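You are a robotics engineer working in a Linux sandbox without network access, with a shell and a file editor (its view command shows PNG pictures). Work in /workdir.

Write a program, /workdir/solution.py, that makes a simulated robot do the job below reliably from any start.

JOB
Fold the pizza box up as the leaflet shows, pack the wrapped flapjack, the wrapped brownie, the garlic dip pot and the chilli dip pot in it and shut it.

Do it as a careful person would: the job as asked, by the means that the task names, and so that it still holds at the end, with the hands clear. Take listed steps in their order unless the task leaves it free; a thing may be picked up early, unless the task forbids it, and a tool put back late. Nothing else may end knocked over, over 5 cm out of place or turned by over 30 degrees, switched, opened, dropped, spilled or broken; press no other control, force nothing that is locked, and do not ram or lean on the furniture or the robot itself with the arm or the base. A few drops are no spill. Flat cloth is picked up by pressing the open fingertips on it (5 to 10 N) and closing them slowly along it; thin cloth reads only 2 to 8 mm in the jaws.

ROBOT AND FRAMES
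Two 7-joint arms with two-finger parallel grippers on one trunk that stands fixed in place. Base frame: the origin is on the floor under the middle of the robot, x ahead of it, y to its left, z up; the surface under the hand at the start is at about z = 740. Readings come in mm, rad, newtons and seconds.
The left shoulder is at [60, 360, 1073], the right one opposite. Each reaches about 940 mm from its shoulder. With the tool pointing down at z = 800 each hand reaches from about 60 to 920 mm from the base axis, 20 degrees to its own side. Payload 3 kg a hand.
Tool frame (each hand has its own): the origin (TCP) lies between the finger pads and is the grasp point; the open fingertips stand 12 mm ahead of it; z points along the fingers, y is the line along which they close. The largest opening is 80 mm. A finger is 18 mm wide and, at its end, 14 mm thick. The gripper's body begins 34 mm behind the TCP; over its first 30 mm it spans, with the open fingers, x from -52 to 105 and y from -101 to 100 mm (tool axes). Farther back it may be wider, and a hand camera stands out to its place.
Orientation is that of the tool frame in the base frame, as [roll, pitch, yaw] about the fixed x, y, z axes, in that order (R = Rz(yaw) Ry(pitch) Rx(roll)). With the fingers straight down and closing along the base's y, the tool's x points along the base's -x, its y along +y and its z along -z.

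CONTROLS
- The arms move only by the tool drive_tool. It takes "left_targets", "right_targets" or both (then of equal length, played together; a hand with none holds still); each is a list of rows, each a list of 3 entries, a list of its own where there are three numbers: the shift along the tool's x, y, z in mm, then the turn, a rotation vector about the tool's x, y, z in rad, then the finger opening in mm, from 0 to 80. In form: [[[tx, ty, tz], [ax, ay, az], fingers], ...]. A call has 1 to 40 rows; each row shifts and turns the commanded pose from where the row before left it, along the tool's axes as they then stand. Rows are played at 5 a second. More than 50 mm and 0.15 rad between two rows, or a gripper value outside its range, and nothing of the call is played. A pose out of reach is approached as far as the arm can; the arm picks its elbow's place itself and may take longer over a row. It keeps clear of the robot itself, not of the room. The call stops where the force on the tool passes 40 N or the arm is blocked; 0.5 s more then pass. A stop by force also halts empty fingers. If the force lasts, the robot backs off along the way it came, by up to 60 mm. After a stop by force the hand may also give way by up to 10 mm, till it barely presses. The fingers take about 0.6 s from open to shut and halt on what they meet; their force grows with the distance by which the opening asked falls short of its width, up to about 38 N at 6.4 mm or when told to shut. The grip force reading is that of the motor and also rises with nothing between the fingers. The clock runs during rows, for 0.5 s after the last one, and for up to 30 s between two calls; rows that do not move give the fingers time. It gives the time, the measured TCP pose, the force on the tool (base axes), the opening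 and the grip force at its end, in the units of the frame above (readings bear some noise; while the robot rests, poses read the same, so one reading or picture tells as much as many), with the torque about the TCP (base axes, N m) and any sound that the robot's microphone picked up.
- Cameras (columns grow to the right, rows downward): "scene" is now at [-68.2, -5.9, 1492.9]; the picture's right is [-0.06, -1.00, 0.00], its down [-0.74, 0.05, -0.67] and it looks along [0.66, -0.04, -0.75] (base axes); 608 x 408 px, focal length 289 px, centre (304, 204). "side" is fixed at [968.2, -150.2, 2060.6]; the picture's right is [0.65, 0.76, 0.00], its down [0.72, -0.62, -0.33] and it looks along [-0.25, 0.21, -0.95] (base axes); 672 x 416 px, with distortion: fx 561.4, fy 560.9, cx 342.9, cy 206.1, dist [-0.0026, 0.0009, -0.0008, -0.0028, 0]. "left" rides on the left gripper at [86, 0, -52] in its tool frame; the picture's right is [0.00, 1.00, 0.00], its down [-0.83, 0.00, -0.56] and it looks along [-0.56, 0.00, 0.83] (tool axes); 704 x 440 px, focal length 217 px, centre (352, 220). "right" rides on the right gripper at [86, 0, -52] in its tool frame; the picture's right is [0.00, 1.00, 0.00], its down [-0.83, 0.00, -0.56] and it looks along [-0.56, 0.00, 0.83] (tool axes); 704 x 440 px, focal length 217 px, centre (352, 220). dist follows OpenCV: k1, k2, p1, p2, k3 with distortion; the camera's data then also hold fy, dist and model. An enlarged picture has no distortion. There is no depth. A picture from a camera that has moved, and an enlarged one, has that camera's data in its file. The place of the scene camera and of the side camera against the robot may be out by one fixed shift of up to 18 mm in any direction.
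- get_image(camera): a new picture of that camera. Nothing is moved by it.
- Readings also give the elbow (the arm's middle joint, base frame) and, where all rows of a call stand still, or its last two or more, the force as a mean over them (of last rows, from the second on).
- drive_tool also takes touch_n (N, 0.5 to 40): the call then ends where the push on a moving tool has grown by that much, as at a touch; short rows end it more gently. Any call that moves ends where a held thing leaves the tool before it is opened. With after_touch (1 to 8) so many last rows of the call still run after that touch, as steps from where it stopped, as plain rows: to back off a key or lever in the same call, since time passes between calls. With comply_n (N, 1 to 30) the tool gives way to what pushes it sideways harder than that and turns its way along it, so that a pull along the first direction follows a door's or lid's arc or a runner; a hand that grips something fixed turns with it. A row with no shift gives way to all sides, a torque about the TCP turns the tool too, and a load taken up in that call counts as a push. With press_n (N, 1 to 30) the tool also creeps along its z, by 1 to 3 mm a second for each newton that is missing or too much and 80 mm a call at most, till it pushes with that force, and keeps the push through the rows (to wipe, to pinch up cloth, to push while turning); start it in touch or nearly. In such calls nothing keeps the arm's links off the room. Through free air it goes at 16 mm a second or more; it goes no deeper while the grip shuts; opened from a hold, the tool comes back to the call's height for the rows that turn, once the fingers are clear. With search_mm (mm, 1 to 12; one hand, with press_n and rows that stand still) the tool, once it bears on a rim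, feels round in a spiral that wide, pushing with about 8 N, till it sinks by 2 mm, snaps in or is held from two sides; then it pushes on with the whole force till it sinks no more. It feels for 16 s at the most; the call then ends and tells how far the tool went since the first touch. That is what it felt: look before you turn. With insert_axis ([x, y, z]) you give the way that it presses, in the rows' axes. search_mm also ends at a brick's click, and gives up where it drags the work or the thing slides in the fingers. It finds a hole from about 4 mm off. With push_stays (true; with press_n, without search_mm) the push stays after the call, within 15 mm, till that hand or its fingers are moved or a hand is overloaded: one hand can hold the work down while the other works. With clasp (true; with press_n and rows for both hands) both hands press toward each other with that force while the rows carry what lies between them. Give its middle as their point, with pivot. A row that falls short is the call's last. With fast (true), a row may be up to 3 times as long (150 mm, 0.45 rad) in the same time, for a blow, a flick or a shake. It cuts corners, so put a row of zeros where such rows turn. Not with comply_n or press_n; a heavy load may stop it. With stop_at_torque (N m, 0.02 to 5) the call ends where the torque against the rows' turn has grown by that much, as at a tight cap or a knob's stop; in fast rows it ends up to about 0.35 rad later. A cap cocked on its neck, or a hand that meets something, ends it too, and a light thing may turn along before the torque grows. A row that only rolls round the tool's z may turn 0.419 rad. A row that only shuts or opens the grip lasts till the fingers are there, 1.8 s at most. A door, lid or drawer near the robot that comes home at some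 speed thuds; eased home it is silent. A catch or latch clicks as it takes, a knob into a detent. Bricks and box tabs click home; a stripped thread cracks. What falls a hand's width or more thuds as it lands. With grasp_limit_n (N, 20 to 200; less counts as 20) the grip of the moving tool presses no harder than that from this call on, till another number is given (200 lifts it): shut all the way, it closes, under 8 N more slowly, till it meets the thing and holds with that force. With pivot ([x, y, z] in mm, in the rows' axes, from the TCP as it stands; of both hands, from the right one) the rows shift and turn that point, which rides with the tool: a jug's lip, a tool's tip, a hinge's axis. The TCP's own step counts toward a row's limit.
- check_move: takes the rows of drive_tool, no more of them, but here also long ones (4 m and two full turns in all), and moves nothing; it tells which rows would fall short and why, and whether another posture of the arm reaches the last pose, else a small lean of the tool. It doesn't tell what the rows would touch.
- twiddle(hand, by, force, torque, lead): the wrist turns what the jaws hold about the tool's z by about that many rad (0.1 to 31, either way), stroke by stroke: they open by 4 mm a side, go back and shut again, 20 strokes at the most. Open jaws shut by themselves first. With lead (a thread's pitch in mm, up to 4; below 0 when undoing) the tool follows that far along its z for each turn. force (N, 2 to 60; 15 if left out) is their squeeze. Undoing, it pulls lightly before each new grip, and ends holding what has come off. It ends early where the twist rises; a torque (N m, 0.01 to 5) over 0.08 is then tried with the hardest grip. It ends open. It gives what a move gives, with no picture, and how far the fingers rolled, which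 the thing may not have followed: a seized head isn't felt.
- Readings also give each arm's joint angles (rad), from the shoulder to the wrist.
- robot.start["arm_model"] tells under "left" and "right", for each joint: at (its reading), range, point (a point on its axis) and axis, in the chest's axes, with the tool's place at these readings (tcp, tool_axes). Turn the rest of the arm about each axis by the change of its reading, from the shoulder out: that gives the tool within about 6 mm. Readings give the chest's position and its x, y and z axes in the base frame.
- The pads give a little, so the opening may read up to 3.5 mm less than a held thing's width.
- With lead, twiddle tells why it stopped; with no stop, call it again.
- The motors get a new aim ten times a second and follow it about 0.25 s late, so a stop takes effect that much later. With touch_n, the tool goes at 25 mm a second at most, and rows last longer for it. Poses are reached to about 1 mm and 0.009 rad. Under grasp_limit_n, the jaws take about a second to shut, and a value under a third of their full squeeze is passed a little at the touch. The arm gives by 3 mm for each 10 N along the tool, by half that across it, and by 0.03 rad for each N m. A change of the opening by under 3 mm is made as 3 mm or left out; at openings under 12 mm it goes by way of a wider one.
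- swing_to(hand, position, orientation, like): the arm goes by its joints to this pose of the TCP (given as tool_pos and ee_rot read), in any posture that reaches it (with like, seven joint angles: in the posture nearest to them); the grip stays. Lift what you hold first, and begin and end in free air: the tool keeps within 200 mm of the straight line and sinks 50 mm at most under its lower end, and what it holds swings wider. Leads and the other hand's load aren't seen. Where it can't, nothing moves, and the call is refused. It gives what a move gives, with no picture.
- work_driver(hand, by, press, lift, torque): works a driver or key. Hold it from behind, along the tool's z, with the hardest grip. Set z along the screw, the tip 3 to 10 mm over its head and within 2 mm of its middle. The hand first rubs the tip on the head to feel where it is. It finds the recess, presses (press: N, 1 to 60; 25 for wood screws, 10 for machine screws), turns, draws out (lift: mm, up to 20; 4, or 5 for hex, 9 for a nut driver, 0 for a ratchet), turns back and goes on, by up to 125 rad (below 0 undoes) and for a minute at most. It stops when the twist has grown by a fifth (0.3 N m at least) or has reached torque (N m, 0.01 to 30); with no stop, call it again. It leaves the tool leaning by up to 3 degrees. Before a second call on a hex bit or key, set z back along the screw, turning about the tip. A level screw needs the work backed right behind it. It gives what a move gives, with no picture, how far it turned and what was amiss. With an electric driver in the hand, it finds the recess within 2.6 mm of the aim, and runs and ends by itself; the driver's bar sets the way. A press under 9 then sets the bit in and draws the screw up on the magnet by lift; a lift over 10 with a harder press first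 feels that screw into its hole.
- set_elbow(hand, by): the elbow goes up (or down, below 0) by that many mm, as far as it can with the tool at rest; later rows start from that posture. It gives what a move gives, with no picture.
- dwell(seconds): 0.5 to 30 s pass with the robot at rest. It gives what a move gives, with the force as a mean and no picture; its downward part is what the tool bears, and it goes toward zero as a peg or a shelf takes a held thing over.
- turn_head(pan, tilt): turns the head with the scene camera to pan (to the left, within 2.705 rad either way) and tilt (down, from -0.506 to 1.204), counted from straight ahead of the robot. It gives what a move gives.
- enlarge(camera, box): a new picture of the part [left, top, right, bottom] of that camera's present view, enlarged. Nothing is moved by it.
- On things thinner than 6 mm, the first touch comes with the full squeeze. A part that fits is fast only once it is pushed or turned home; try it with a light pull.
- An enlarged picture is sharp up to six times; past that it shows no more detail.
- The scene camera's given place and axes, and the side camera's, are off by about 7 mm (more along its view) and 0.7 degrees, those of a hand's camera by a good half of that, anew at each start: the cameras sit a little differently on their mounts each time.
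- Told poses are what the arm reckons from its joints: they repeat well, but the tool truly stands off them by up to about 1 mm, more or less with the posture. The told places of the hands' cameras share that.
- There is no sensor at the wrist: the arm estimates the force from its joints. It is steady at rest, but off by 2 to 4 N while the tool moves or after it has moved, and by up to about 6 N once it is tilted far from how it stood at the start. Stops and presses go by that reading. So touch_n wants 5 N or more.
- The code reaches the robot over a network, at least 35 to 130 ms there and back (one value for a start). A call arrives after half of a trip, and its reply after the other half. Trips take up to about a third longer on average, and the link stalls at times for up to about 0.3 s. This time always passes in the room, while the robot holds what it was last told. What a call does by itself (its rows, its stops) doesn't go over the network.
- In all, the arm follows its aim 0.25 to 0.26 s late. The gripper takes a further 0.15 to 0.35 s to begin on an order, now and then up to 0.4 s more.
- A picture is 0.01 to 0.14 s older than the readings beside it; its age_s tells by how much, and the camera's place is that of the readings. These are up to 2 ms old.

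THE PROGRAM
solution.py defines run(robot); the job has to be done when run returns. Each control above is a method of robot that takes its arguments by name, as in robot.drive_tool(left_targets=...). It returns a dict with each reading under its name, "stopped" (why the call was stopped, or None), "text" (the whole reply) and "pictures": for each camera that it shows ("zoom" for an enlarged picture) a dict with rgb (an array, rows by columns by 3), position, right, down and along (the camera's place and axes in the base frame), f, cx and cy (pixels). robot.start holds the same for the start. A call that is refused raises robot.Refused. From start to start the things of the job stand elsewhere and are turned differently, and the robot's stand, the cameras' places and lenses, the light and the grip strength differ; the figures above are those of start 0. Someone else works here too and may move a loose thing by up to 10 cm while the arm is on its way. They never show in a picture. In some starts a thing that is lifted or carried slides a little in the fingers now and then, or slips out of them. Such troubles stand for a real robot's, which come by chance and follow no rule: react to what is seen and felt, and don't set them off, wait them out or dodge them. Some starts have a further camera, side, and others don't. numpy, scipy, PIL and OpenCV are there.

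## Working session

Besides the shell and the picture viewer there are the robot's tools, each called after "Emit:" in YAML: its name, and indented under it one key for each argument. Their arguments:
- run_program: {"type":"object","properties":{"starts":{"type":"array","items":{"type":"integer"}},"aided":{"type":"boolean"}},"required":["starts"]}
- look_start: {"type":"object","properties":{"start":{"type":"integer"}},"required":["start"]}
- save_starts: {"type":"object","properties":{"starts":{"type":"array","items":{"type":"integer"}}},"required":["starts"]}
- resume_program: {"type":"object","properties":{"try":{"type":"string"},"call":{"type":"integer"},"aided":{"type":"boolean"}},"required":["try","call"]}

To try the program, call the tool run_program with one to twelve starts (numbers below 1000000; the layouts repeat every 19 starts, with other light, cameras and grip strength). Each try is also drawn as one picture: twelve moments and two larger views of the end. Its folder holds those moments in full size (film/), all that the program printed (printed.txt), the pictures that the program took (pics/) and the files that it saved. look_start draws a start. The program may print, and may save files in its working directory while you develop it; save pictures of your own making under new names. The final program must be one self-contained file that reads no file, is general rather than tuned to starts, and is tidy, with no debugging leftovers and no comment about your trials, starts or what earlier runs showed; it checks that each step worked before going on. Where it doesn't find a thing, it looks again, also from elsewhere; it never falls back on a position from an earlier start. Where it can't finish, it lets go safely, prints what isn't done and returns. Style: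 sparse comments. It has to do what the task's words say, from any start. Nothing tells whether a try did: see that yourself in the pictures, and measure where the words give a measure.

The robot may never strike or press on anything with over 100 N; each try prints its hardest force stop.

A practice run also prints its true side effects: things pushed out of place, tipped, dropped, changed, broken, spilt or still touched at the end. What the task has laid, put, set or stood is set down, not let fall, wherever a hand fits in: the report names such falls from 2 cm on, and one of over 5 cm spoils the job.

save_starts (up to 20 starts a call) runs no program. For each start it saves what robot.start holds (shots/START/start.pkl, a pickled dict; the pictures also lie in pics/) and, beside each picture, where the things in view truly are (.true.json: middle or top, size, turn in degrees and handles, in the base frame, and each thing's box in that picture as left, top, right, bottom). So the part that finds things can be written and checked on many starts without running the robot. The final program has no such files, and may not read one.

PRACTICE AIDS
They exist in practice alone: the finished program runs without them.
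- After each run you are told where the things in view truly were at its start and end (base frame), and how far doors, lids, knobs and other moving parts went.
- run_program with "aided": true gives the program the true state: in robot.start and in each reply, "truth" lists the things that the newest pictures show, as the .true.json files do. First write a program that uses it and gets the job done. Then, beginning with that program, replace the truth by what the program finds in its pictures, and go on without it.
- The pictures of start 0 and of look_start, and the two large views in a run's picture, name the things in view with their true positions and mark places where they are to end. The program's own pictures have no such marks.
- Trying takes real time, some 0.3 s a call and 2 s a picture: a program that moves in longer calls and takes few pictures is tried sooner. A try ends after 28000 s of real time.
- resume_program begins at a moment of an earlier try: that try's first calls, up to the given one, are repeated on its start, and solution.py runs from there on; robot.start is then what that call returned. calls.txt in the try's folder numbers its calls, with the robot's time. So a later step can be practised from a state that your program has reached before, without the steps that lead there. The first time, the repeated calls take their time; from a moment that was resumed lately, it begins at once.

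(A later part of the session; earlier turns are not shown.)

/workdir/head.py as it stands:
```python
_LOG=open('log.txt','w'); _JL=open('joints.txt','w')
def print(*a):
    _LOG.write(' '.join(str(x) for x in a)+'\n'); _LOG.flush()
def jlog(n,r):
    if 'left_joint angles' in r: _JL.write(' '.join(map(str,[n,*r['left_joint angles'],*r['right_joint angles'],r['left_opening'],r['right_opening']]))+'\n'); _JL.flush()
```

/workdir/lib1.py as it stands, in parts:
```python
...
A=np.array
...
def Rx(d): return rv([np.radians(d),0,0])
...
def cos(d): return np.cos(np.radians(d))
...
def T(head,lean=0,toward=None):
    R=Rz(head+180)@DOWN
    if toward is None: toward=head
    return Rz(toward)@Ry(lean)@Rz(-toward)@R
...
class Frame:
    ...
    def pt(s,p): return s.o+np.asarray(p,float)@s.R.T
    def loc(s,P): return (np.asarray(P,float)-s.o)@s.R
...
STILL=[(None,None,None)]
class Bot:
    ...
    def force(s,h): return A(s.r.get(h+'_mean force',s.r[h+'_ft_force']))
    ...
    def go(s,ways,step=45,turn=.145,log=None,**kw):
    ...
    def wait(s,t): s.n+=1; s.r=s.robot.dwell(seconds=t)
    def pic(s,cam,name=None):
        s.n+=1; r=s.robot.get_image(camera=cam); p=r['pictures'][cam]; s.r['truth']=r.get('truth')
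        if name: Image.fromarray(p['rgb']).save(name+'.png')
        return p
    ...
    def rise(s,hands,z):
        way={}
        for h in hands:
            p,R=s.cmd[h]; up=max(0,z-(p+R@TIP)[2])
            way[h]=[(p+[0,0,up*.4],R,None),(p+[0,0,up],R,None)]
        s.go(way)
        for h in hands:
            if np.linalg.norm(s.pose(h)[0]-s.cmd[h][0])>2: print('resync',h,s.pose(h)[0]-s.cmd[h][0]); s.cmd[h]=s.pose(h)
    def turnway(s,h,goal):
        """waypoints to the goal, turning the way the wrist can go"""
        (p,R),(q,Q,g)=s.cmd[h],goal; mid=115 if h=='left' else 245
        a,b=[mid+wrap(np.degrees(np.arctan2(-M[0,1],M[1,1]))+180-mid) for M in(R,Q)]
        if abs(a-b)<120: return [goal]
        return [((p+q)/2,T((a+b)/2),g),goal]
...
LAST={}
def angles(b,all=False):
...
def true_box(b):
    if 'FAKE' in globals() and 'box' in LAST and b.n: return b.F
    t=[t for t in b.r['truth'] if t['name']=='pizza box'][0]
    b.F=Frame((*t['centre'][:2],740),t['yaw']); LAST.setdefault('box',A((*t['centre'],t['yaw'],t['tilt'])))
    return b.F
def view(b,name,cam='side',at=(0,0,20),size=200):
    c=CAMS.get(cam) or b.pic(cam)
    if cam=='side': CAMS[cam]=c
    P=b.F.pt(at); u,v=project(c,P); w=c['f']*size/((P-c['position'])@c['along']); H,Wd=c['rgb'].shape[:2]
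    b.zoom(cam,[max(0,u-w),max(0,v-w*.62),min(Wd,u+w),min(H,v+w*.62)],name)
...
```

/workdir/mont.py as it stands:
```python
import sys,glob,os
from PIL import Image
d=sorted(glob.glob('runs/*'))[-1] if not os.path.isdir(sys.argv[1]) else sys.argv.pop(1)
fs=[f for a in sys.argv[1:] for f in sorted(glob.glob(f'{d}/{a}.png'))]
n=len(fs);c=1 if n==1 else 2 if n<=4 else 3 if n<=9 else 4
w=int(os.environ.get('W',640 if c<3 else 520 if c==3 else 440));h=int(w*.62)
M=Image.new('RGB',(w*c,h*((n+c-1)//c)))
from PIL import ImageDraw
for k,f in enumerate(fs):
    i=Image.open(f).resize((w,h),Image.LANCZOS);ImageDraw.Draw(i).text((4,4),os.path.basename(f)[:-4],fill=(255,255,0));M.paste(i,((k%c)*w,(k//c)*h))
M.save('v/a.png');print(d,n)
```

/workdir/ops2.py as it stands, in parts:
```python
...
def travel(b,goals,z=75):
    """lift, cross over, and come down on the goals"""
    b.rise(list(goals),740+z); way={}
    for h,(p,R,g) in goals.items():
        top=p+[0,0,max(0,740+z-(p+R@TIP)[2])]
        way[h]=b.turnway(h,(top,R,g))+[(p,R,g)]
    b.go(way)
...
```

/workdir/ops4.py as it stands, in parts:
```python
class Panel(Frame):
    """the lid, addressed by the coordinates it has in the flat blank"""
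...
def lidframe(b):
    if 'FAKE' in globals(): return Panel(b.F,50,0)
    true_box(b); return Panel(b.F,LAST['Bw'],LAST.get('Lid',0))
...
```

View /workdir/start0/pics/000_scene.png

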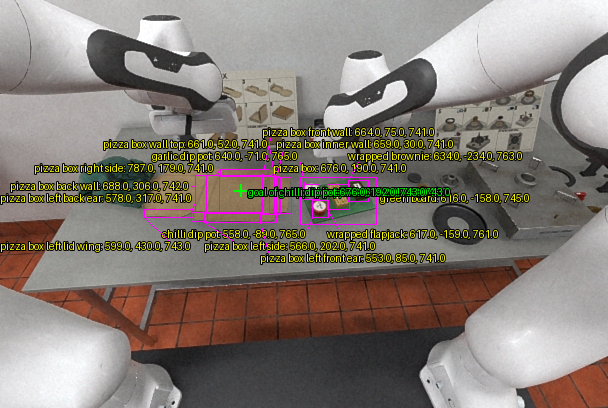

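View /workdir/runs/043_start7/v3.png

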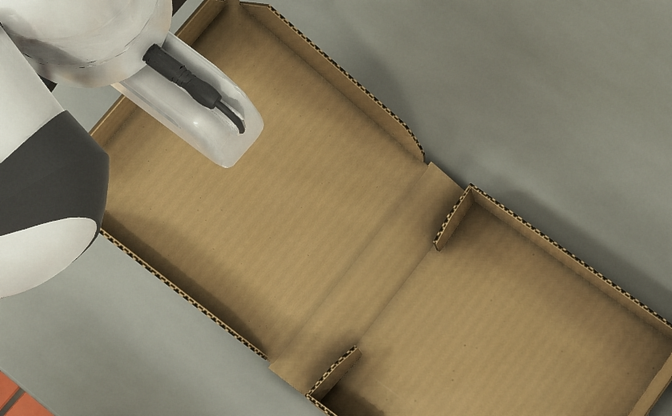

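```bash
cd /workdir; ./L2 | tail -22; python3 - <<'E'
import json,glob
for f in glob.glob('shots/7/pics/*side.true.json'):
    for t in json.load(open(f))['things']:
        if not t['name'].startswith('pizza box '): print({k:v for k,v in t.items() if k!='box'})
E
```

```text
[19 256.6] wing 150 r [31.8 227.1 119.4] F[4.7 -4.7 4.2] o80 Rw=125.5 Lid=1.8 Bw=31.0
[20 257.3] wing 160 r [29.5 230. 116.2] F[3.9 -5.7 6.7] o80 (447.0, 101.0, 743.0, 0.0, 1) Rw=137.1 Lid=2.7
Rw=139.9
[22 263.4] back r [64.1 192.1 169.7] F[1.2 -0.2 -0.2] o80 (449.0, 100.0, 742.0, 0.0, 0) Rw=79.9 Lid=0.3 Bw=32.7
[25 265.2] open l [48.4 271.5 115.4] F[2. -0.7 -1.9] o50 Lid=-0.5
[27 268.6] pinch l [-51.9 272.5 112.1] F[2.6 -0.3 -1.3] o3 
[28 270.4] near r [-83.3 243.2 93.9] F[1. -1.5 0.6] o80 
[29 271.7] touch r [-75.6 242.6 95. ] F[-3.4 0.1 1.1] o80 (453.0, 101.0, 742.0, 1.0, 0)
[30 272.9] wing 24 r [-74.2 236.2 103.4] F[-5.5 3.9 -2.8] o80 (457.0, 99.0, 744.0, 1.0, 1) Lw=11.9 Fl=0.8 Lid=-2.1
[31 274.2] wing 70 r [-56.6 226.9 120.5] F[-6.1 -1.4 1.3] o80 (459.0, 103.0, 742.0, 1.0, 0) Lw=65.8 Bw=34.3
[32 275.4] wing 120 r [-39.4 226.8 121.5] F[-5.5 -3.1 3.8] o80 Lw=106.5 Lid=-0.8 Bw=32.9
[33 276.3] wing 150 r [-27.4 231. 115. ] F[-5.1 -3.2 4.1] o80 Lw=142.1 Lid=0.0
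[34 277.1] wing 160 r [-25.4 233. 112.3] F[-3.3 -3.9 4.7] o80 (457.0, 103.0, 742.0, 1.0, 0) Lw=151.5 Bw=32.1
Lw=152.7
[36 283.2] back r [-61.5 195.5 169.3] F[3.2 0.1 0.4] o80 (452.0, 101.0, 741.0, 1.0, 0) Lw=87.9
[38 284.7] open l [-51.6 272.6 112.5] F[2.8 -1.9 -2.4] o50 
== wings 38
[41 290.4] pinch l [-1.8 294.6 125.4] F[1.3 -2. -1.1] o3 
[42 293.7] flap l [-1.7 275.6 126.1] F[1.1 1.2 0.4] o3 (458.0, 102.0, 741.0, 2.0, 0) Fl=111.9 Bw=31.4
[44 300.0] back l [-2.1 283. 131.5] F[0.9 -0.9 -0.5] o3 (454.0, 100.0, 742.0, 1.0, 1) Fl=66.7 Lid=-1.0 Bw=32.4
[45 301.6] off l [-1.7 276.1 178.9] F[1.6 0.5 -0.2] o24 Fl=63.6
== flap 45 (454.0, 101.0, 741.0, 1.0, 0) Fl=63.6 Lid=-1.1 Lw=87.9 Rw=79.9 Bw=32.4 Lbe=94.4 Rbe=93.1
{'name': 'pizza box', 'centre': [605.0, 203.0, 741.0], 'size': [183.0, 193.0, 3.0], 'yaw': 90.0, 'tilt': 0, 'foot_top_z': [740.0, 743.0]}
{'name': 'wrapped flapjack', 'centre': [553.0, -177.0, 761.0], 'size': [100.0, 42.0, 22.0], 'yaw': -30.0, 'tilt': 0, 'foot_top_z': [750.0, 772.0]}
{'name': 'wrapped brownie', 'centre': [591.0, -110.0, 763.0], 'size': [75.0, 46.0, 26.0], 'yaw': -30.0, 'tilt': 0, 'foot_top_z': [750.0, 776.0]}
{'name': 'garlic dip pot', 'centre': [476.0, -226.0, 765.0], 'size': [53.0, 53.0, 30.0], 'yaw': -30.0, 'tilt': 0, 'foot_top_z': [750.0, 780.0]}
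{'name': 'chilli dip pot', 'centre': [549.0, -268.0, 765.0], 'size': [53.0, 53.0, 30.0], 'yaw': -30.0, 'tilt': 0, 'foot_top_z': [750.0, 780.0]}
```

```bash
cd /workdir; cat > e10.py <<'E'
def overbend(b,h='left',head=180,g1=9):
    L=lidframe(b)
    P=lambda Y,g,dz=0:L((0,Y,g/2-1+dz),Rx(-90)@T(head),g)
    b.go({h:[L((0,350,90),Rx(-70)@T(head),26),P(375,26,10),P(345,26)]},log='near')
    for Y in (325,315,305,292): b.go({h:[P(Y,26)]},step=5,log=f'push {Y}')
    b.go({h:[P(292,g1)]+STILL*2},log='squeeze'); b.wait(2); print(angles(b))
def run(robot):
    b=Bot(robot); F=true_box(b); print(angles(b,True))
    if 'FAKE' in globals():
        F=b.F=Frame((454,101,740),1); b.go({'left':[F((0,276,179),T(180),24)]})
    W=lambda g:F((0,-93.1,16),T(180),g)
    travel(b,{'right':W(40)},80); b.go({'right':[W(0)]+STILL*2},log='hold')
    overbend(b); F=b.F; a0=LAST.get('Bw',32)
    def P(w,l,g,Y=292): return Panel(F,w,l)((0,Y,g/2-1),Rx(-90)@T(180),g)
    b.go({'left':[P(w,0,9) for w in np.linspace(a0,90,9)[1:]]},log='raise')
    b.go({'left':[P(90,0,g) for g in (30,50,70,80)]+STILL},log='open'); view(b,'v0',at=(0,50,100),size=220)
    def Q(l,lean,Y=298): return F(Panel(Frame((0,0,0),0),90,l).pt((0,Y,0)),T(180,lean,90),80,(0,40,12))
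    b.go({'left':[Q(0,10),Q(5,20),Q(12,30),Q(20,30),Q(30,30)]},log='tilt')
    b.go({'right':[W(40)]+STILL},log='open'); b.go({'right':[F((0,-93.1,60),T(180),40),F((0,-220,90),T(180),40)]},log='off')
    for l in (45,60,70,76,82,86,90): b.go({'left':[Q(l,30)]},step=10,log=f'down {l}')
    view(b,'v1',at=(0,0,40),size=180); b.wait(4); print(angles(b,True))
    b.go({'left':[Q(80,30),Q(50,30)]},step=10,log='up'); b.wait(4); print(angles(b,True)); view(b,'v2',at=(0,0,40),size=180)
E
./mk.sh head.py lib1.py ops2.py ops3.py ops4.py e10.py; python3 fake.py 7; python3 -c "
exec(open('lib1.py').read()); print(T(180)@[0,1,0], T(180,30,90)@[0,0,1], Rx(90)@Rx(-90)@T(180)@[0,1,0])"
```

```text
!! call 12 run:289 l: err 0 j4 0.43 hh,ha,aa,table [55.  3. 80. 62.]
!! call 13 run:291 l: err 0 j4 0.41 hh,ha,aa,table [ 34. -30.  78.  62.]
!! call 14 run:292 r: err 0 j4 0.83 hh,ha,aa,table [ 34. -30.  78.  62.]
!! call 15 run:292 r: err 0 j4 0.52 hh,ha,aa,table [  5. -33.  66. 106.]
!! call 17 run:293 l: err 0 j4 0.55 hh,ha,aa,table [  1.  35.  77. 133.]
!! call 18 run:293 l: err 0 j4 0.61 hh,ha,aa,table [  1.  32.  57. 107.]
!! call 19 run:293 l: err 0 j4 0.66 hh,ha,aa,table [ 1. 34. 48. 91.]
!! call 20 run:293 l: err 0 j4 0.68 hh,ha,aa,table [ 1. 39. 41. 74.]
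!! call 21 run:293 l: err 0 j4 0.70 hh,ha,aa,table [ 1. 43. 38. 63.]
!! call 22 run:293 l: err 0 j4 0.72 hh,ha,aa,table [ 1. 48. 35. 52.]
!! call 23 run:295 l: err 0 j4 0.56 hh,ha,aa,table [ 1. 37. 38. 61.]
7 time 44 calls 23 low [  1. -33.  35.  52.] issues 11
[0. 1. 0.] [-0.  -0.5 -0.9] [0. 1. 0.]
```

```bash
cd /workdir; cat > ops5.py <<'E'
def overbend(b,h='left',head=180,g1=9):
    L=lidframe(b)
    P=lambda Y,g,dz=0:L((0,Y,g/2-1+dz),Rx(-90)@T(head),g)
    b.go({h:[L((0,350,90),Rx(-70)@T(head),26),P(375,26,10),P(345,26)]},log='near')
    for Y in (325,315,305,292): b.go({h:[P(Y,26)]},step=5,log=f'push {Y}')
    b.go({h:[P(292,g1)]+STILL*2},log='squeeze'); b.wait(2); print(angles(b))
    b.go({h:[P(292,26),P(292,44)]+STILL+[P(350,44)]},log='off'); b.rise([h],740+220)
def thing(b,name): return [t for t in b.r['truth'] if t['name']==name][0]
def pack(b,name,w,spot,jaw=None,h='right'):
    b.pic('side'); t=thing(b,name); x,y,a=spot; F=true_box(b)
    yaw=t['yaw'] if jaw is None else jaw
    head=270+((yaw-270+90)%180-90); to=head+((F.yaw+a-head+90)%180-90)
    I=Frame((*t['centre'][:2],750),0)
    travel(b,{h:I((0,0,6),T(head),w+14)},110)
    b.go({h:[(None,None,0)]+STILL*2},log='grip '+name,grasp_limit_n=20); print(b.r[h+'_finger_force'],b.r[h+'_opening']); g=b.r[h+'_opening']
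    b.rise([h],740+75); b.wait(.5); print(b.force(h))
    P=lambda z,g:F((x,y,z),T(to-F.yaw),g)
    b.go({h:b.turnway(h,P(75,0))+[P(20,0)]},log='over')
    b.go({h:[P(9,0)]+STILL},step=4,log='down')
    b.go({h:[P(9,g+8)]+STILL*2},log='open')
    b.go({h:[P(75,g+8)]},log='up'); b.pic('side'); print(thing(b,name),F.loc(thing(b,name)['centre']))
E
cat > e10.py <<'E'
def run(robot):
    b=Bot(robot); F=true_box(b); print(angles(b,True))
    if 'FAKE' in globals():
        F=b.F=Frame((454,101,740),1); b.go({'left':[F((0,276,179),T(180),24)]})
    W=lambda g:F((0,-93.1,16),T(180),g)
    travel(b,{'right':W(40)},80); b.go({'right':[W(0)]+STILL*2},log='hold')
    overbend(b); print(angles(b)); view(b,'v0',at=(0,150,100),size=220)
    b.go({'right':[W(40)]+STILL,'left':[(A([420,480,960.]),T(180),0)]},log='open'); b.rise(['right'],850)
    print('== overbent',b.n)
    pack(b,'wrapped flapjack',42,(-32,33,90)); pack(b,'wrapped brownie',46,(38,-36,90))
    pack(b,'garlic dip pot',53,(-36,-49,60),-30); pack(b,'chilli dip pot',53,(39,42,-50),-30)
    b.go({'right':[(A([430,-280,950.]),T(270),80)]}); view(b,'v1',at=(0,0,40),size=180)
E
./mk.sh head.py lib1.py ops2.py ops3.py ops4.py ops5.py e10.py; python3 fake.py 7
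```

```text
7 time 79 calls 47 low [150. 166. 168.  55.] issues 0
```

Emit:
resume_program:
  try: "043_start7"
  call: 172
  aided: true

```text
start 7: the program crashed; ended at 386 s after 60 calls; force stops 0; side effects: none; picture: runs/044_start7/film.png
truly, at the start (base frame, mm): pizza box middle [605.0, 203.0, 741.0], turned 90.0 degrees; wrapped flapjack middle [553.0, -177.0, 761.0], turned -30.0 degrees; pizza box inside top [603.0, 203.0, 743.0], turned 90.0 degrees; wrapped brownie middle [591.0, -110.0, 763.0], turned -30.0 degrees; garlic dip pot middle [476.0, -226.0, 765.0], turned -30.0 degrees; chilli dip pot middle [549.0, -268.0, 765.0], turned -30.0 degrees; pizza box back wall middle [488.0, 202.0, 741.0], turned to 0.0 degrees (shut 90.0, open 0.0); pizza box left back ear middle [489.0, 91.0, 741.0], turned to 0.0 degrees (shut 90.0, open 0.0); pizza box left side middle [605.0, 92.0, 741.0], turned to 0.0 degrees (shut 90.0, open 0.0); pizza box right back ear middle [489.0, 313.0, 741.0], turned to 0.0 degrees (shut 90.0, open 0.0); pizza box right side middle [604.0, 314.0, 741.0], turned to 0.0 degrees (shut 90.0, open 0.0); pizza box lid middle [377.0, 202.0, 741.0], turned to 0.0 degrees (shut 90.0, open 0.0); pizza box left lid wing middle [375.0, 100.0, 741.0], turned to 0.0 degrees (shut 90.0, open 0.0); pizza box front wall middle [721.0, 203.0, 741.0], turned to -0.0 degrees (shut 90.0, open 0.0); pizza box right lid wing middle [374.0, 304.0, 741.0], turned to 0.0 degrees (shut 90.0, open 0.0); pizza box left front ear middle [722.0, 92.0, 741.0], turned to 0.0 degrees (shut 90.0, open 0.0)
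truly, at the end (base frame, mm): pizza box middle [455.0, 100.0, 741.0], turned 1.0 degrees; wrapped flapjack middle [423.0, 134.0, 754.0], turned -89.0 degrees; pizza box inside top [455.0, 102.0, 743.0], turned 1.0 degrees; wrapped brownie middle [495.0, 68.0, 756.0], turned -89.0 degrees; garlic dip pot middle [422.0, 52.0, 758.0], turned -119.0 degrees; chilli dip pot middle [495.0, 144.0, 758.0], turned -49.0 degrees; pizza box right back ear middle [522.0, 194.0, 761.0], turned to 93.1 degrees (shut 90.0, open 0.0); pizza box right side middle [547.0, 103.0, 761.0], turned to 90.5 degrees (shut 90.0, open 0.0); pizza box back wall middle [453.0, 214.0, 752.0], turned to 32.2 degrees (shut 90.0, open 0.0); pizza box left back ear middle [384.0, 190.0, 761.0], turned to 94.4 degrees (shut 90.0, open 0.0); pizza box wall top middle [457.0, 7.0, 781.0], turned to 79.9 degrees (shut 90.0, open 0.0); pizza box inner wall middle [457.0, 11.0, 763.0], turned to 98.9 degrees (shut 90.0, open 0.0); pizza box left side middle [364.0, 98.0, 761.0], turned to 90.7 degrees (shut 90.0, open 0.0); pizza box front wall middle [458.0, 4.0, 761.0], turned to 89.3 degrees (shut 90.0, open 0.0); pizza box lid middle [450.0, 321.0, 753.0], turned to -38.3 degrees (shut 90.0, open 0.0); pizza box right lid wing middle [540.0, 327.0, 767.0], turned to 79.9 degrees (shut 90.0, open 0.0)
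truly, parts that move: pizza box back wall turns from 90 (shut) to 0 (open) degrees: 0 at the start, 0 to 87.4 on the way, 32.2 at the end; pizza box left back ear turns from 90 (shut) to 0 (open) degrees: 0 at the start, 0 to 95.2 on the way, 94.4 at the end; pizza box left side turns from 90 (shut) to 0 (open) degrees: 0 at the start, 0 to 90.7 on the way, 90.7 at the end; pizza box right back ear turns from 90 (shut) to 0 (open) degrees: 0 at the start, 0 to 93.8 on the way, 93.1 at the end; pizza box right side turns from 90 (shut) to 0 (open) degrees: 0 at the start, 0 to 90.9 on the way, 90.5 at the end; pizza box lid turns from 90 (shut) to 0 (open) degrees: 0 at the start, -68.3 to 2.7 on the way, -38.3 at the end; pizza box left lid wing turns from 90 (shut) to 0 (open) degrees: 0 at the start, 0 to 152.7 on the way, 87.9 at the end; pizza box front wall turns from 90 (shut) to 0 (open) degrees: -0 at the start, -0 to 90.6 on the way, 89.3 at the end
Traceback (most recent call last):
  File "solution.py", line 305, in run
    pack(b,'garlic dip pot',53,(-36,-49,60),-30); pack(b,'chilli dip pot',53,(39,42,-50),-30)
                                                  ~~~~^^^^^^^^^^^^^^^^^^^^^^^^^^^^^^^^^^^^^^^
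  File "solution.py", line 294, in pack
    b.go({h:[P(75,g+8)]},log='up'); b.pic('side'); print(thing(b,name),F.loc(thing(b,name)['centre']))
                                                         ~~~~~^^^^^^^^
  File "solution.py", line 281, in thing
    def thing(b,name): return [t for t in b.r['truth'] if t['name']==name][0]
                              ~~~~~~~~~~~~~~~~~~~~~~~~~~~~~~~~~~~~~~~~~~~~^^^
IndexError: list index out of range
```

```bash
cd /workdir; ./L2 200; cat runs/044_start7/printed.txt | tail -5; python3 mont.py 'v*'
```

```text
(454.0, 101.0, 741.0, 1.0, 0) Fl=63.6 Lid=-1.1 Lw=87.9 Rw=79.9 Bw=32.4 Lbe=94.4 Rbe=93.1
[3 307.3] hold r [-0.8 -94. 15.3] F[0.3 -1.6 0.3] o9 In=100.4 Fw=89.6 Top=80.2 Lfe=89.5 Ls=90.7 Rs=90.8
[4 309.8] near l [-0.4 303.8 140.3] F[1.8 -0.2 -0.9] o27 
[5 311.2] push 325 l [-0.3 286.1 130.1] F[2.7 1.1 -0.5] o27 Fl=80.2
[6 312.1] push 315 l [-0.6 279.4 125.3] F[0.6 3.1 1.9] o27 (455.0, 99.0, 741.0, 1.0, 0) Fl=94.5
[7 313.1] push 305 l [0.6 276.8 122.4] F[0.9 16.7 7.6] o27 (455.0, 96.0, 741.0, 1.0, 0) Fw=90.6 Fl=96.4
[8 314.2] push 292 l [0.3 260.9 113.8] F[3. 7.4 1.3] o27 Fl=105.6 Lid=-64.8
[9 315.4] squeeze l [0.2 264.5 106.9] F[1.5 4.9 2.3] o10 Lid=-68.1
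[11 319.5] off l [-0.6 302.6 150.5] F[1.7 -2.1 -2.8] o43 (455.0, 100.0, 742.0, 1.0, 0) Fw=89.8 Fl=63.4 Lid=-38.3
[15 322.8] open r [-0.2 -94.2 15. ] F[0.4 -1.5 1.3] o40 l [-26.4 379.7 208.5] F[0.3 0.1 0. ] o0 In=98.9
== overbent 16
[20 332.0] grip wrapped flapjack r [94.1 -281. 15.1] F[0.2 -0.5 2.6] o42 
20.7 41.6
[-0.4 0.7 -0. ]
[23 336.5] over r [-32. 31.9 18.5] F[0.5 -1.4 0.6] o42 
[24 337.9] down r [-32.2 31.5 8. ] F[1.4 -0.7 2.5] o42 
[25 339.4] open r [-32.2 31.5 8. ] F[1.2 -0.9 2.5] o50 
[26 340.4] up r [-32.1 32.2 73.2] F[0.9 0.3 1.3] o50 
{'name': 'wrapped flapjack', 'centre': [422.0, 134.0, 754.0], 'size': [100.0, 42.0, 22.0], 'yaw': -89.0, 'tilt': 0, 'foot_top_z': [743.0, 765.0]} [-31.4 33.6 14. ]
[31 346.7] grip wrapped brownie r [132.9 -214.6 15.4] F[0.8 -1.3 1.9] o46 
16.9 45.8
[0.6 -0.1 0.9]
[34 351.3] over r [38.9 -35.1 19.4] F[-0.1 -0.7 0.8] o46 
[35 352.6] down r [39.2 -34.9 8.6] F[0.1 0.4 0.5] o46 
[36 354.0] open r [39.2 -34.9 8.5] F[0.1 0.4 1.2] o54 
[37 354.9] up r [38.8 -35.7 74.9] F[1.1 -0.5 0.1] o54 
{'name': 'wrapped brownie', 'centre': [495.0, 68.0, 756.0], 'size': [75.0, 46.0, 26.0], 'yaw': -89.0, 'tilt': 0, 'foot_top_z': [743.0, 769.0]} [40.4 -33.7 16. ]
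[42 361.1] grip garlic dip pot r [15.6 -325.3 16.2] F[1.3 -0.5 1.3] o48 
19.4 47.9
[0.8 -0.5 0.8]
[45 366.2] over r [-34.9 -48. 20. ] F[1.7 -0.9 2.1] o48 
[46 367.6] down r [-34.9 -48.2 9.2] F[0.6 -0.8 2.7] o48 
[47 369.1] open r [-35. -48.3 9.2] F[0.2 -0.9 1.8] o56 
[48 370.0] up r [-34.8 -47.9 74.2] F[1.2 -0.4 0.6] o56 
{'name': 'garlic dip pot', 'centre': [422.0, 52.0, 758.0], 'size': [53.0, 53.0, 30.0], 'yaw': -119.0, 'tilt': 0, 'foot_top_z': [743.0, 773.0]} [-33.8 -47.4 18. ]
[53 377.2] grip chilli dip pot r [87.4 -368.7 16.4] F[0.7 -2. 2. ] o48 
20.2 47.9
[0.6 -0.9 0.5]
[56 382.1] over r [40.1 42.9 19.4] F[1.6 -0.5 0.6] o48 
[57 383.5] down r [40.4 43.2 9.2] F[1.1 -1.3 3.3] o48 
[58 385.0] open r [40.5 42.6 8.3] F[0.3 -1. 2.2] o56 
[59 386.0] up r [40.2 42.3 74.8] F[1.8 -0.5 -0.6] o56 
                                                         ~~~~~^^^^^^^^
  File "solution.py", line 281, in thing
    def thing(b,name): return [t for t in b.r['truth'] if t['name']==name][0]
                              ~~~~~~~~~~~~~~~~~~~~~~~~~~~~~~~~~~~~~~~~~~~~^^^
IndexError: list index out of range
runs/044_start7 1
```

View /workdir/runs/044_start7/film.png

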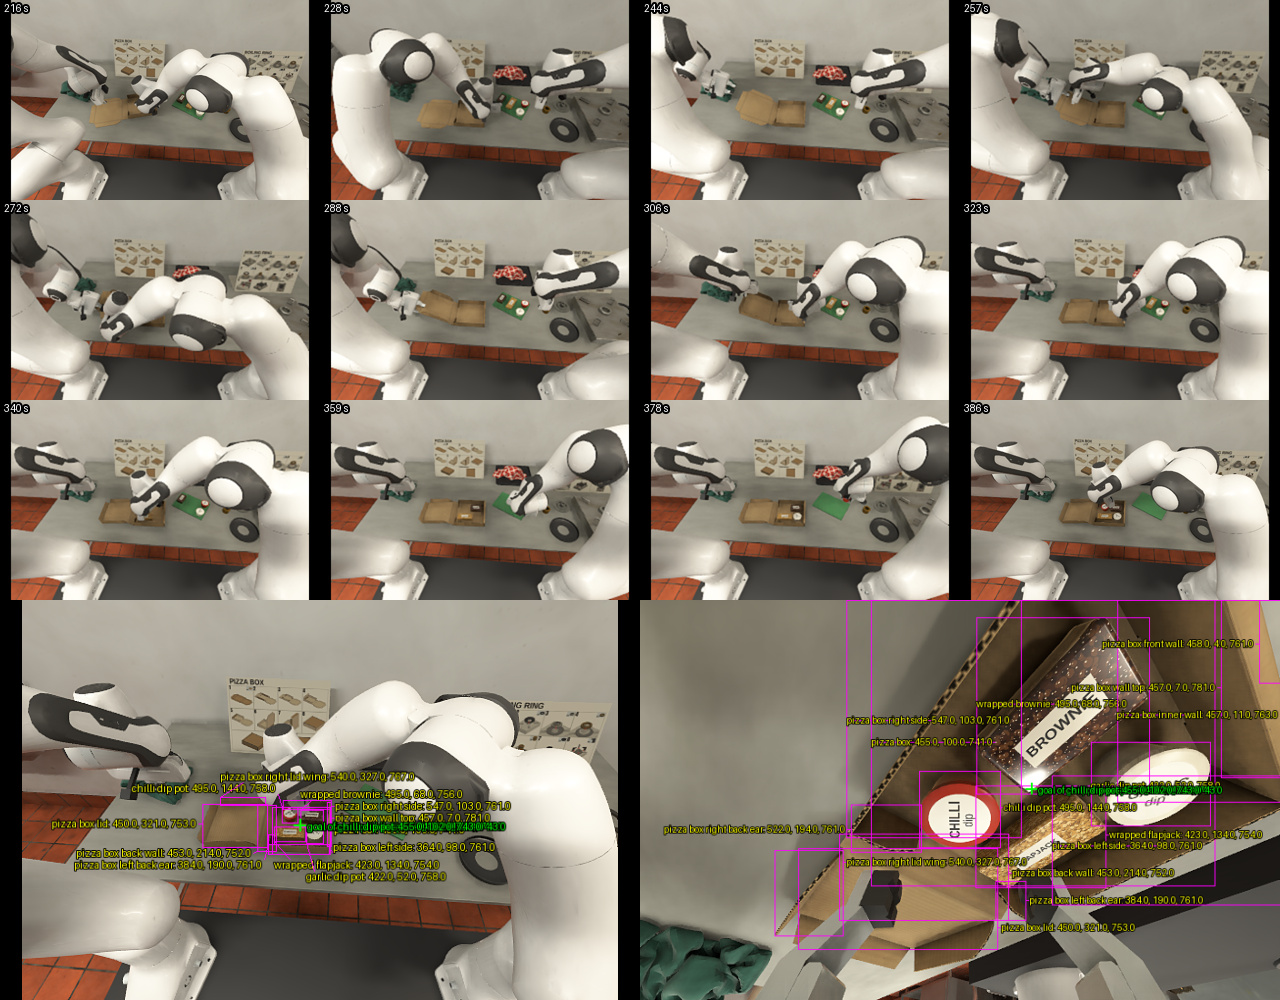

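```bash
cd /workdir; python3 - <<'E'
s=open('ops5.py').read()
a=s.index('def overbend'); b=s.index('def thing')
s=s[:a]+'''def overbend(b,h='left',head=180,g1=9):
    L=lidframe(b)
    P=lambda Y,z,g,t=12:L((0,Y,z),Rx(-90-t)@T(head),g,(0,-g/2*cos(head-180),12))
    b.go({h:[L((0,350,90),Rx(-70)@T(head),38),P(375,34,38),P(345,23,38)]},log='near')
    for Y in (325,317,310): b.go({h:[P(Y,23,38)]},step=5,log=f'push {Y}')
    b.go({h:[P(310,23,24)]+STILL},log='close')
    b.go({h:[P(296,21,24,6)]},step=5,log='push')
    b.go({h:[P(293,g1,g1,0)]+STILL*2},log='squeeze'); b.wait(2); print(angles(b))
    b.go({h:[P(293,24,26,0),P(293,40,46,0)]+STILL+[P(350,40,46,0)]},log='off'); b.rise([h],740+220)
'''+s[b:]
s=s.replace("; b.pic('side'); print(thing(b,name),F.loc(thing(b,name)['centre']))","")
s+='''def shut(b,h='left',head=180):
    F=true_box(b); o=OTHER[h]; Z=Frame((0,0,0),0)
    def Q(w,l,lean,Y=296,dz=0): return F(Panel(Z,w,l).pt((0,Y,dz)),T(head,lean,90),0,(0,-14*cos(head-180),12))
    R=T(270,15); travel(b,{o:F((-91.5,-50,50),R,0)},90)
    b.go({o:[F((-91.5,-50,41),R,0),F((-91.5,-50,38),R,0)]+STILL*2},step=4,log='hold')
    b.go({h:[Q(35,0,30,400),Q(24,0,45,350),Q(24,0,45)]},log='behind')
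    for W in((32,40,48,56,64),(72,80,90)): b.go({h:[Q(w,0,45) for w in W]},log='raise')
    b.go({h:[Q(90,l,45) for l in(8,16,24,32)]},log='lid')
    b.go({o:[F((-91.5,-60,70),R,0),F((-91.5,-260,100),R,0)]},log='leave')
    for l in (45,60,70,76,82,86,90): b.go({h:[Q(90,l,np.interp(l,(32,80),(45,15)))]},step=10,log=f'down {l}')
    b.go({h:[Q(90,90,15,dz=3)]+STILL*2},log='press')
    view(b,'v2',at=(0,0,40),size=180); b.wait(4); print(angles(b,True))
    b.go({h:[Q(90,85,15),Q(90,50,30)]},step=10,log='up'); b.wait(4); print(angles(b,True)); view(b,'v3',at=(0,0,40),size=180)
'''
open('ops5.py','w').write(s)
E
echo "    print('== packed',b.n); shut(b)" >> e10.py
./mk.sh head.py lib1.py ops2.py ops3.py ops4.py ops5.py e10.py; python3 fake.py 7
```

```text
7 time 114 calls 65 low [ 70.  71. 116.  33.] issues 0
```

Emit:
resume_program:
  try: "043_start7"
  call: 172
  aided: true

```text
start 7: the program ran to its end; ended at 426 s after 80 calls; force stops 0; side effects: ring cap was pushed out of place; sides board was pushed out of place; picture: runs/045_start7/film.png
truly, at the start (base frame, mm): pizza box middle [605.0, 203.0, 741.0], turned 90.0 degrees; wrapped flapjack middle [553.0, -177.0, 761.0], turned -30.0 degrees; pizza box inside top [603.0, 203.0, 743.0], turned 90.0 degrees; wrapped brownie middle [591.0, -110.0, 763.0], turned -30.0 degrees; garlic dip pot middle [476.0, -226.0, 765.0], turned -30.0 degrees; chilli dip pot middle [549.0, -268.0, 765.0], turned -30.0 degrees; pizza box back wall middle [488.0, 202.0, 741.0], turned to 0.0 degrees (shut 90.0, open 0.0); pizza box left back ear middle [489.0, 91.0, 741.0], turned to 0.0 degrees (shut 90.0, open 0.0); pizza box left side middle [605.0, 92.0, 741.0], turned to 0.0 degrees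 (shut 90.0, open 0.0); pizza box right back ear middle [489.0, 313.0, 741.0], turned to 0.0 degrees (shut 90.0, open 0.0); pizza box right side middle [604.0, 314.0, 741.0], turned to 0.0 degrees (shut 90.0, open 0.0); pizza box lid middle [377.0, 202.0, 741.0], turned to 0.0 degrees (shut 90.0, open 0.0); pizza box left lid wing middle [375.0, 100.0, 741.0], turned to 0.0 degrees (shut 90.0, open 0.0); pizza box front wall middle [721.0, 203.0, 741.0], turned to -0.0 degrees (shut 90.0, open 0.0); pizza box right lid wing middle [374.0, 304.0, 741.0], turned to 0.0 degrees (shut 90.0, open 0.0); pizza box left front ear middle [722.0, 92.0, 741.0], turned to 0.0 degrees (shut 90.0, open 0.0)
truly, at the end (base frame, mm): pizza box middle [441.0, -75.0, 741.0], turned 8.0 degrees; wrapped flapjack middle [410.0, -51.0, 754.0], turned -83.0 degrees; pizza box inside top [440.0, -73.0, 743.0], turned 8.0 degrees; wrapped brownie middle [512.0, -105.0, 756.0], turned -82.0 degrees; garlic dip pot middle [459.0, -131.0, 758.0], turned -116.0 degrees; chilli dip pot middle [495.0, -36.0, 758.0], turned -32.0 degrees; pizza box wall top middle [453.0, -167.0, 781.0], turned to 79.7 degrees (shut 90.0, open 0.0); pizza box left side middle [349.0, -87.0, 761.0], turned to 88.1 degrees (shut 90.0, open 0.0); pizza box inner wall middle [453.0, -164.0, 763.0], turned to 99.1 degrees (shut 90.0, open 0.0); pizza box front wall middle [453.0, -171.0, 761.0], turned to 89.4 degrees (shut 90.0, open 0.0); pizza box right lid wing middle [499.0, 160.0, 767.0], turned to 79.8 degrees (shut 90.0, open 0.0); pizza box back wall middle [426.0, 38.0, 752.0], turned to 31.8 degrees (shut 90.0, open 0.0); pizza box right back ear middle [497.0, 25.0, 761.0], turned to 93.8 degrees (shut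 90.0, open 0.0); pizza box lid middle [411.0, 144.0, 752.0], turned to -37.8 degrees (shut 90.0, open 0.0); pizza box left back ear middle [359.0, 7.0, 762.0], turned to 94.5 degrees (shut 90.0, open 0.0); pizza box left lid wing middle [324.0, 137.0, 767.0], turned to 87.8 degrees (shut 90.0, open 0.0)
truly, parts that move: pizza box back wall turns from 90 (shut) to 0 (open) degrees: 0 at the start, 0 to 90.8 on the way, 31.8 at the end; pizza box left back ear turns from 90 (shut) to 0 (open) degrees: 0 at the start, 0 to 94.5 on the way, 94.5 at the end; pizza box left side turns from 90 (shut) to 0 (open) degrees: 0 at the start, 0 to 90.8 on the way, 88.1 at the end; pizza box right back ear turns from 90 (shut) to 0 (open) degrees: 0 at the start, 0 to 93.9 on the way, 93.8 at the end; pizza box right side turns from 90 (shut) to 0 (open) degrees: 0 at the start, 0 to 90.8 on the way, 90.6 at the end; pizza box lid turns from 90 (shut) to 0 (open) degrees: 0 at the start, -65.9 to 0 on the way, -37.8 at the end; pizza box left lid wing turns from 90 (shut) to 0 (open) degrees: 0 at the start, 0 to 87.9 on the way, 87.8 at the end; pizza box front wall turns from 90 (shut) to 0 (open) degrees: -0 at the start, -0 to 90.6 on the way, 89.4 at the end
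```

```bash
cd /workdir; ./L2 200 | grep -v -E 'over|down r|open r|up r|grip|^\[ ?-?[0-9]\.|^[0-9]'; cat > thumb.py <<'E'
import sys,glob
from PIL import Image
d=sorted(glob.glob('runs/*'))[-1]
im=Image.open(d+'/film.png'); im.crop((0,0,1280,600)).save('v/f.png')
E
python3 thumb.py; python3 mont.py 'v*'
```

```text
(454.0, 101.0, 741.0, 1.0, 0) Fl=63.6 Lid=-1.1 Lw=87.9 Rw=79.9 Bw=32.4 Lbe=94.4 Rbe=93.1
[3 307.3] hold r [-0.8 -94. 15.3] F[0.3 -1.6 0.3] o9 In=100.4 Fw=89.6 Top=80.2 Ls=90.7 Rs=90.8
[4 310.0] near l [-0.1 304. 131.5] F[2.6 0.1 -2. ] o38 
[5 311.5] push 325 l [0.1 286.3 121.6] F[1.8 0.1 -1.9] o38 Fl=76.3
[6 312.5] push 317 l [-0.1 279.8 117.4] F[2.4 0.6 -0.6] o38 Fl=71.2
[7 313.4] push 310 l [0.5 277.4 116.1] F[1.4 7.8 4.9] o38 (455.0, 98.0, 741.0, 1.0, 0) Fl=74.8
[8 314.9] close l [0.1 273.6 122.4] F[2.1 5.5 4.5] o24 Fw=90.4 Lid=-0.4
[9 316.0] push l [0.6 271.5 118.7] F[1.2 21.9 16.3] o25 (455.0, 94.0, 741.0, 1.0, 0) Top=79.5 Fl=81.6
[10 317.2] squeeze l [0.4 265.3 108.7] F[2.6 14.5 8.1] o8 (455.0, 97.0, 742.0, 1.0, 0) Fl=92.4 Lid=-65.9 Bw=90.8
[12 321.3] off l [-0.7 304.3 147.1] F[2.9 -1.4 -1.9] o46 (455.0, 100.0, 742.0, 1.0, 0) Fl=63.4 Lid=-36.0
Fw=89.7 Rbe=93.9 Bw=33.3
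== packed 59
[62 396.9] hold r [-92.4 -51.2 37.1] F[1.3 -1.1 0.8] o4 
[63 399.1] behind l [0. 289.2 71.5] F[1.2 -0.1 -0.7] o0 
[64 400.6] raise l [0.4 194.6 170.7] F[1.3 -0.9 -1.5] o0 
[65 401.8] raise l [0.1 107.8 191.5] F[1.4 -0.8 -0.6] o0 
[66 403.1] lid l [-0.3 22.5 167.8] F[1.1 -1. 0. ] o0 
[67 404.9] leave r [-91.9 -261. 99.5] F[2.3 -1. 1.9] o0 stopped in row 6 (right hand): the held thing left the tool; the commanded pose is now the ['stopped in row 6 (right ha
[68 406.2] down 45 l [-0.3 -5.1 147.4] F[1.7 -0.1 -1.3] o0 
[69 407.6] down 60 l [-0.4 -30.1 116.8] F[0.3 -1.2 0.1] o0 
[70 408.7] down 70 l [-0.7 -40.9 92.9] F[0.6 0.3 -0.6] o0 
[71 409.7] down 76 l [-0.9 -45.2 77.5] F[1.5 -1.1 -0.8] o0 
[72 410.7] down 82 l [-0.8 -48.4 61.9] F[1.4 0.3 -0.4] o0 
[73 411.7] down 86 l [-1. -50.4 50.6] F[0.4 -0.3 -0.1] o0 
[74 412.6] down 90 l [-0.9 -51.2 39.4] F[1.1 0.1 1. ] o0 
(441.0, -75.0, 741.0, 8.0, 0) Bw=31.8 Rbe=93.8 Lid=-37.8 Lbe=94.5 Top=79.7 Rw=79.8 Ls=88.1 In=99.1 Fw=89.4 Rs=90.6
[78 421.4] up l [-1.1 -13. 138.8] F[1.5 0.6 -0.3] o0 
(441.0, -75.0, 741.0, 8.0, 0) Top=79.7 Ls=88.1 In=99.1 Fw=89.4 Rw=79.8 Bw=31.8 Rbe=93.8 Lid=-37.8 Lbe=94.5 Lw=87.8
runs/045_start7 4
```

View /workdir/v/a.png

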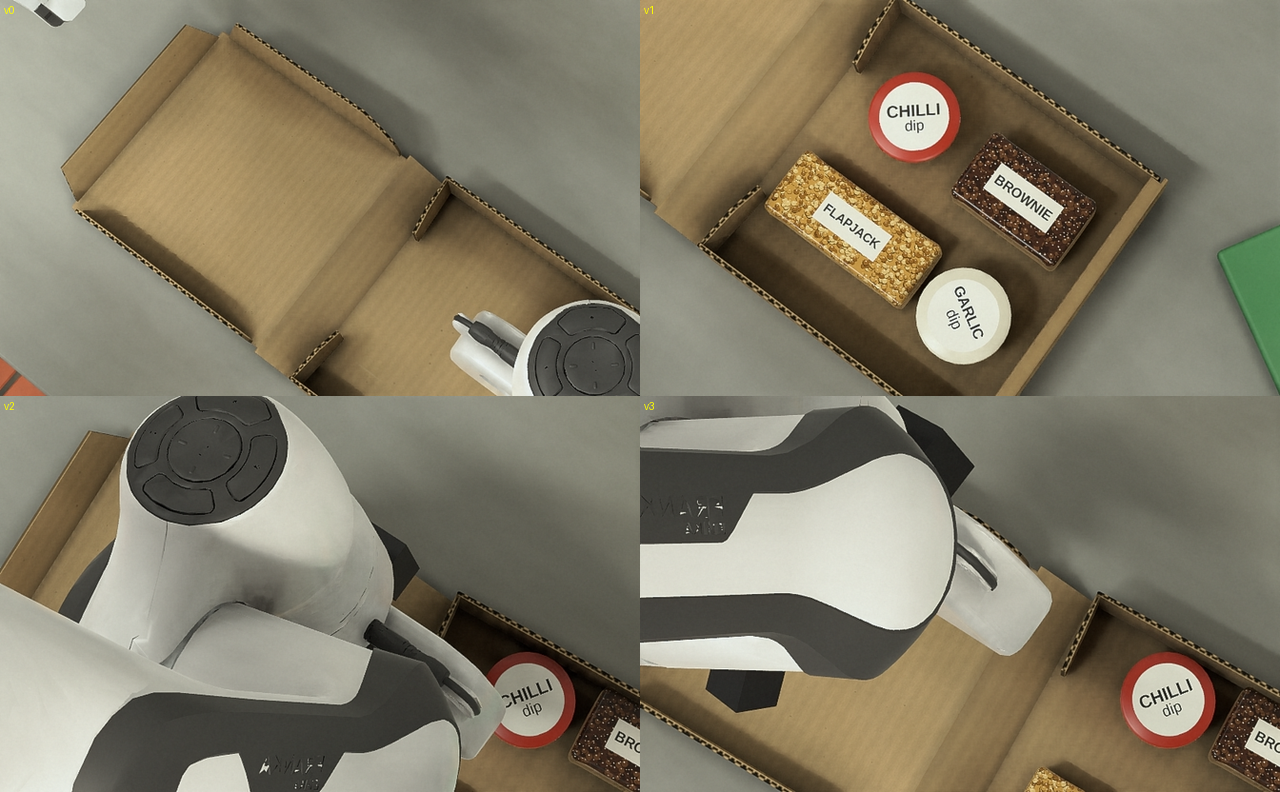

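```bash
cd /workdir; python3 - <<'E'
s=open('ops5.py').read()
a=s.index('def overbend'); b=s.index('def thing')
s='''def overbend(b,h='left',head=180,g1=9):
    L=lidframe(b)
    P=lambda Y,z,g,t=0:L((0,Y,z),Rx(-90-t)@T(head),g,(0,-g/2*cos(head-180),12))
    b.go({h:[L((0,350,90),Rx(-70)@T(head),34),P(375,34,34),P(345,22,34)]},log='near')
    for Y in (325,319,313): b.go({h:[P(Y,22,34)]},step=5,log=f'push {Y}')
    b.go({h:[P(313,22,23)]+STILL},log='close')
    for Y in (305,296):
        b.go({h:[P(Y,22,23)]},step=5,log='push')
        if np.linalg.norm(b.force(h))>15: raise RuntimeError('jam')
    b.go({h:[P(293,g1,g1,0)]+STILL*2},log='squeeze'); b.wait(2); print(angles(b))
    b.go({h:[P(293,24,26,0),P(293,40,46,0)]+STILL+[P(350,40,46,0)]},log='off'); b.rise([h],740+220)
'''+s[b:]
s=s.replace("F((-91.5,-50,50),R,0)","F((-98.5,-50,50),R,0)").replace("F((-91.5,-50,41),R,0),F((-91.5,-50,38),R,0)","F((-98.5,-50,41),R,0),F((-98.5,-50,38),R,0)").replace("F((-91.5,-60,70),R,0)","F((-98.5,-55,70),R,0)")
open('ops5.py','w').write(s)
E
./mk.sh head.py lib1.py ops2.py ops3.py ops4.py ops5.py e10.py; python3 fake.py 7
```

```text
7 time 114 calls 66 low [ 67.  73. 116.  33.] issues 0
```

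Emit:
resume_program:
  try: "043_start7"
  call: 172
  aided: true

```text
start 7: the program ran to its end; ended at 426 s after 81 calls; force stops 8, the hardest at 68 N; side effects: pizza box lid is still touched; picture: runs/046_start7/film.png
truly, at the start (base frame, mm): pizza box middle [605.0, 203.0, 741.0], turned 90.0 degrees; wrapped flapjack middle [553.0, -177.0, 761.0], turned -30.0 degrees; pizza box inside top [603.0, 203.0, 743.0], turned 90.0 degrees; wrapped brownie middle [591.0, -110.0, 763.0], turned -30.0 degrees; garlic dip pot middle [476.0, -226.0, 765.0], turned -30.0 degrees; chilli dip pot middle [549.0, -268.0, 765.0], turned -30.0 degrees; pizza box back wall middle [488.0, 202.0, 741.0], turned to 0.0 degrees (shut 90.0, open 0.0); pizza box left back ear middle [489.0, 91.0, 741.0], turned to 0.0 degrees (shut 90.0, open 0.0); pizza box left side middle [605.0, 92.0, 741.0], turned to 0.0 degrees (shut 90.0, open 0.0); pizza box right back ear middle [489.0, 313.0, 741.0], turned to 0.0 degrees (shut 90.0, open 0.0); pizza box right side middle [604.0, 314.0, 741.0], turned to 0.0 degrees (shut 90.0, open 0.0); pizza box lid middle [377.0, 202.0, 741.0], turned to 0.0 degrees (shut 90.0, open 0.0); pizza box left lid wing middle [375.0, 100.0, 741.0], turned to 0.0 degrees (shut 90.0, open 0.0); pizza box front wall middle [721.0, 203.0, 741.0], turned to -0.0 degrees (shut 90.0, open 0.0); pizza box right lid wing middle [374.0, 304.0, 741.0], turned to 0.0 degrees (shut 90.0, open 0.0); pizza box left front ear middle [722.0, 92.0, 741.0], turned to 0.0 degrees (shut 90.0, open 0.0)
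truly, at the end (base frame, mm): pizza box middle [466.0, 44.0, 741.0], turned 5.0 degrees; wrapped flapjack middle [433.0, 82.0, 754.0], turned -84.0 degrees; wrapped brownie middle [507.0, 19.0, 756.0], turned -86.0 degrees; garlic dip pot middle [433.0, -1.0, 758.0], turned -116.0 degrees; chilli dip pot middle [502.0, 98.0, 758.0], turned -47.0 degrees; pizza box lid middle [464.0, 73.0, 843.0], turned to 46.4 degrees (shut 90.0, open 0.0); pizza box lid flap middle [470.0, -3.0, 893.0], turned to 94.2 degrees (shut 90.0, open 0.0); pizza box right lid wing middle [556.0, 68.0, 834.0], turned to 73.8 degrees (shut 90.0, open 0.0); pizza box left lid wing middle [377.0, 54.0, 834.0], turned to 87.9 degrees (shut 90.0, open 0.0); pizza box back wall middle [458.0, 140.0, 761.0], turned to 90.7 degrees (shut 90.0, open 0.0); pizza box wall top middle [473.0, -49.0, 781.0], turned to 79.7 degrees (shut 90.0, open 0.0); pizza box right side middle [558.0, 51.0, 761.0], turned to 87.8 degrees (shut 90.0, open 0.0); pizza box left side middle [374.0, 37.0, 761.0], turned to 88.2 degrees (shut 90.0, open 0.0); pizza box right back ear middle [529.0, 141.0, 762.0], turned to 93.9 degrees (shut 90.0, open 0.0); pizza box inner wall middle [473.0, -46.0, 763.0], turned to 99.1 degrees (shut 90.0, open 0.0); pizza box left back ear middle [389.0, 131.0, 762.0], turned to 91.9 degrees (shut 90.0, open 0.0)
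truly, parts that move: pizza box back wall turns from 90 (shut) to 0 (open) degrees: 0 at the start, 0 to 91 on the way, 90.7 at the end; pizza box left back ear turns from 90 (shut) to 0 (open) degrees: 0 at the start, 0 to 94.4 on the way, 91.9 at the end; pizza box left side turns from 90 (shut) to 0 (open) degrees: 0 at the start, 0 to 90.7 on the way, 88.2 at the end; pizza box right back ear turns from 90 (shut) to 0 (open) degrees: 0 at the start, 0 to 97.8 on the way, 93.9 at the end; pizza box right side turns from 90 (shut) to 0 (open) degrees: 0 at the start, 0 to 90.8 on the way, 87.8 at the end; pizza box lid turns from 90 (shut) to 0 (open) degrees: 0 at the start, -1.2 to 46.4 on the way, 46.4 at the end; pizza box left lid wing turns from 90 (shut) to 0 (open) degrees: 0 at the start, 0 to 87.9 on the way, 87.9 at the end; pizza box front wall turns from 90 (shut) to 0 (open) degrees: -0 at the start, -0 to 89.8 on the way, 89.3 at the end
```

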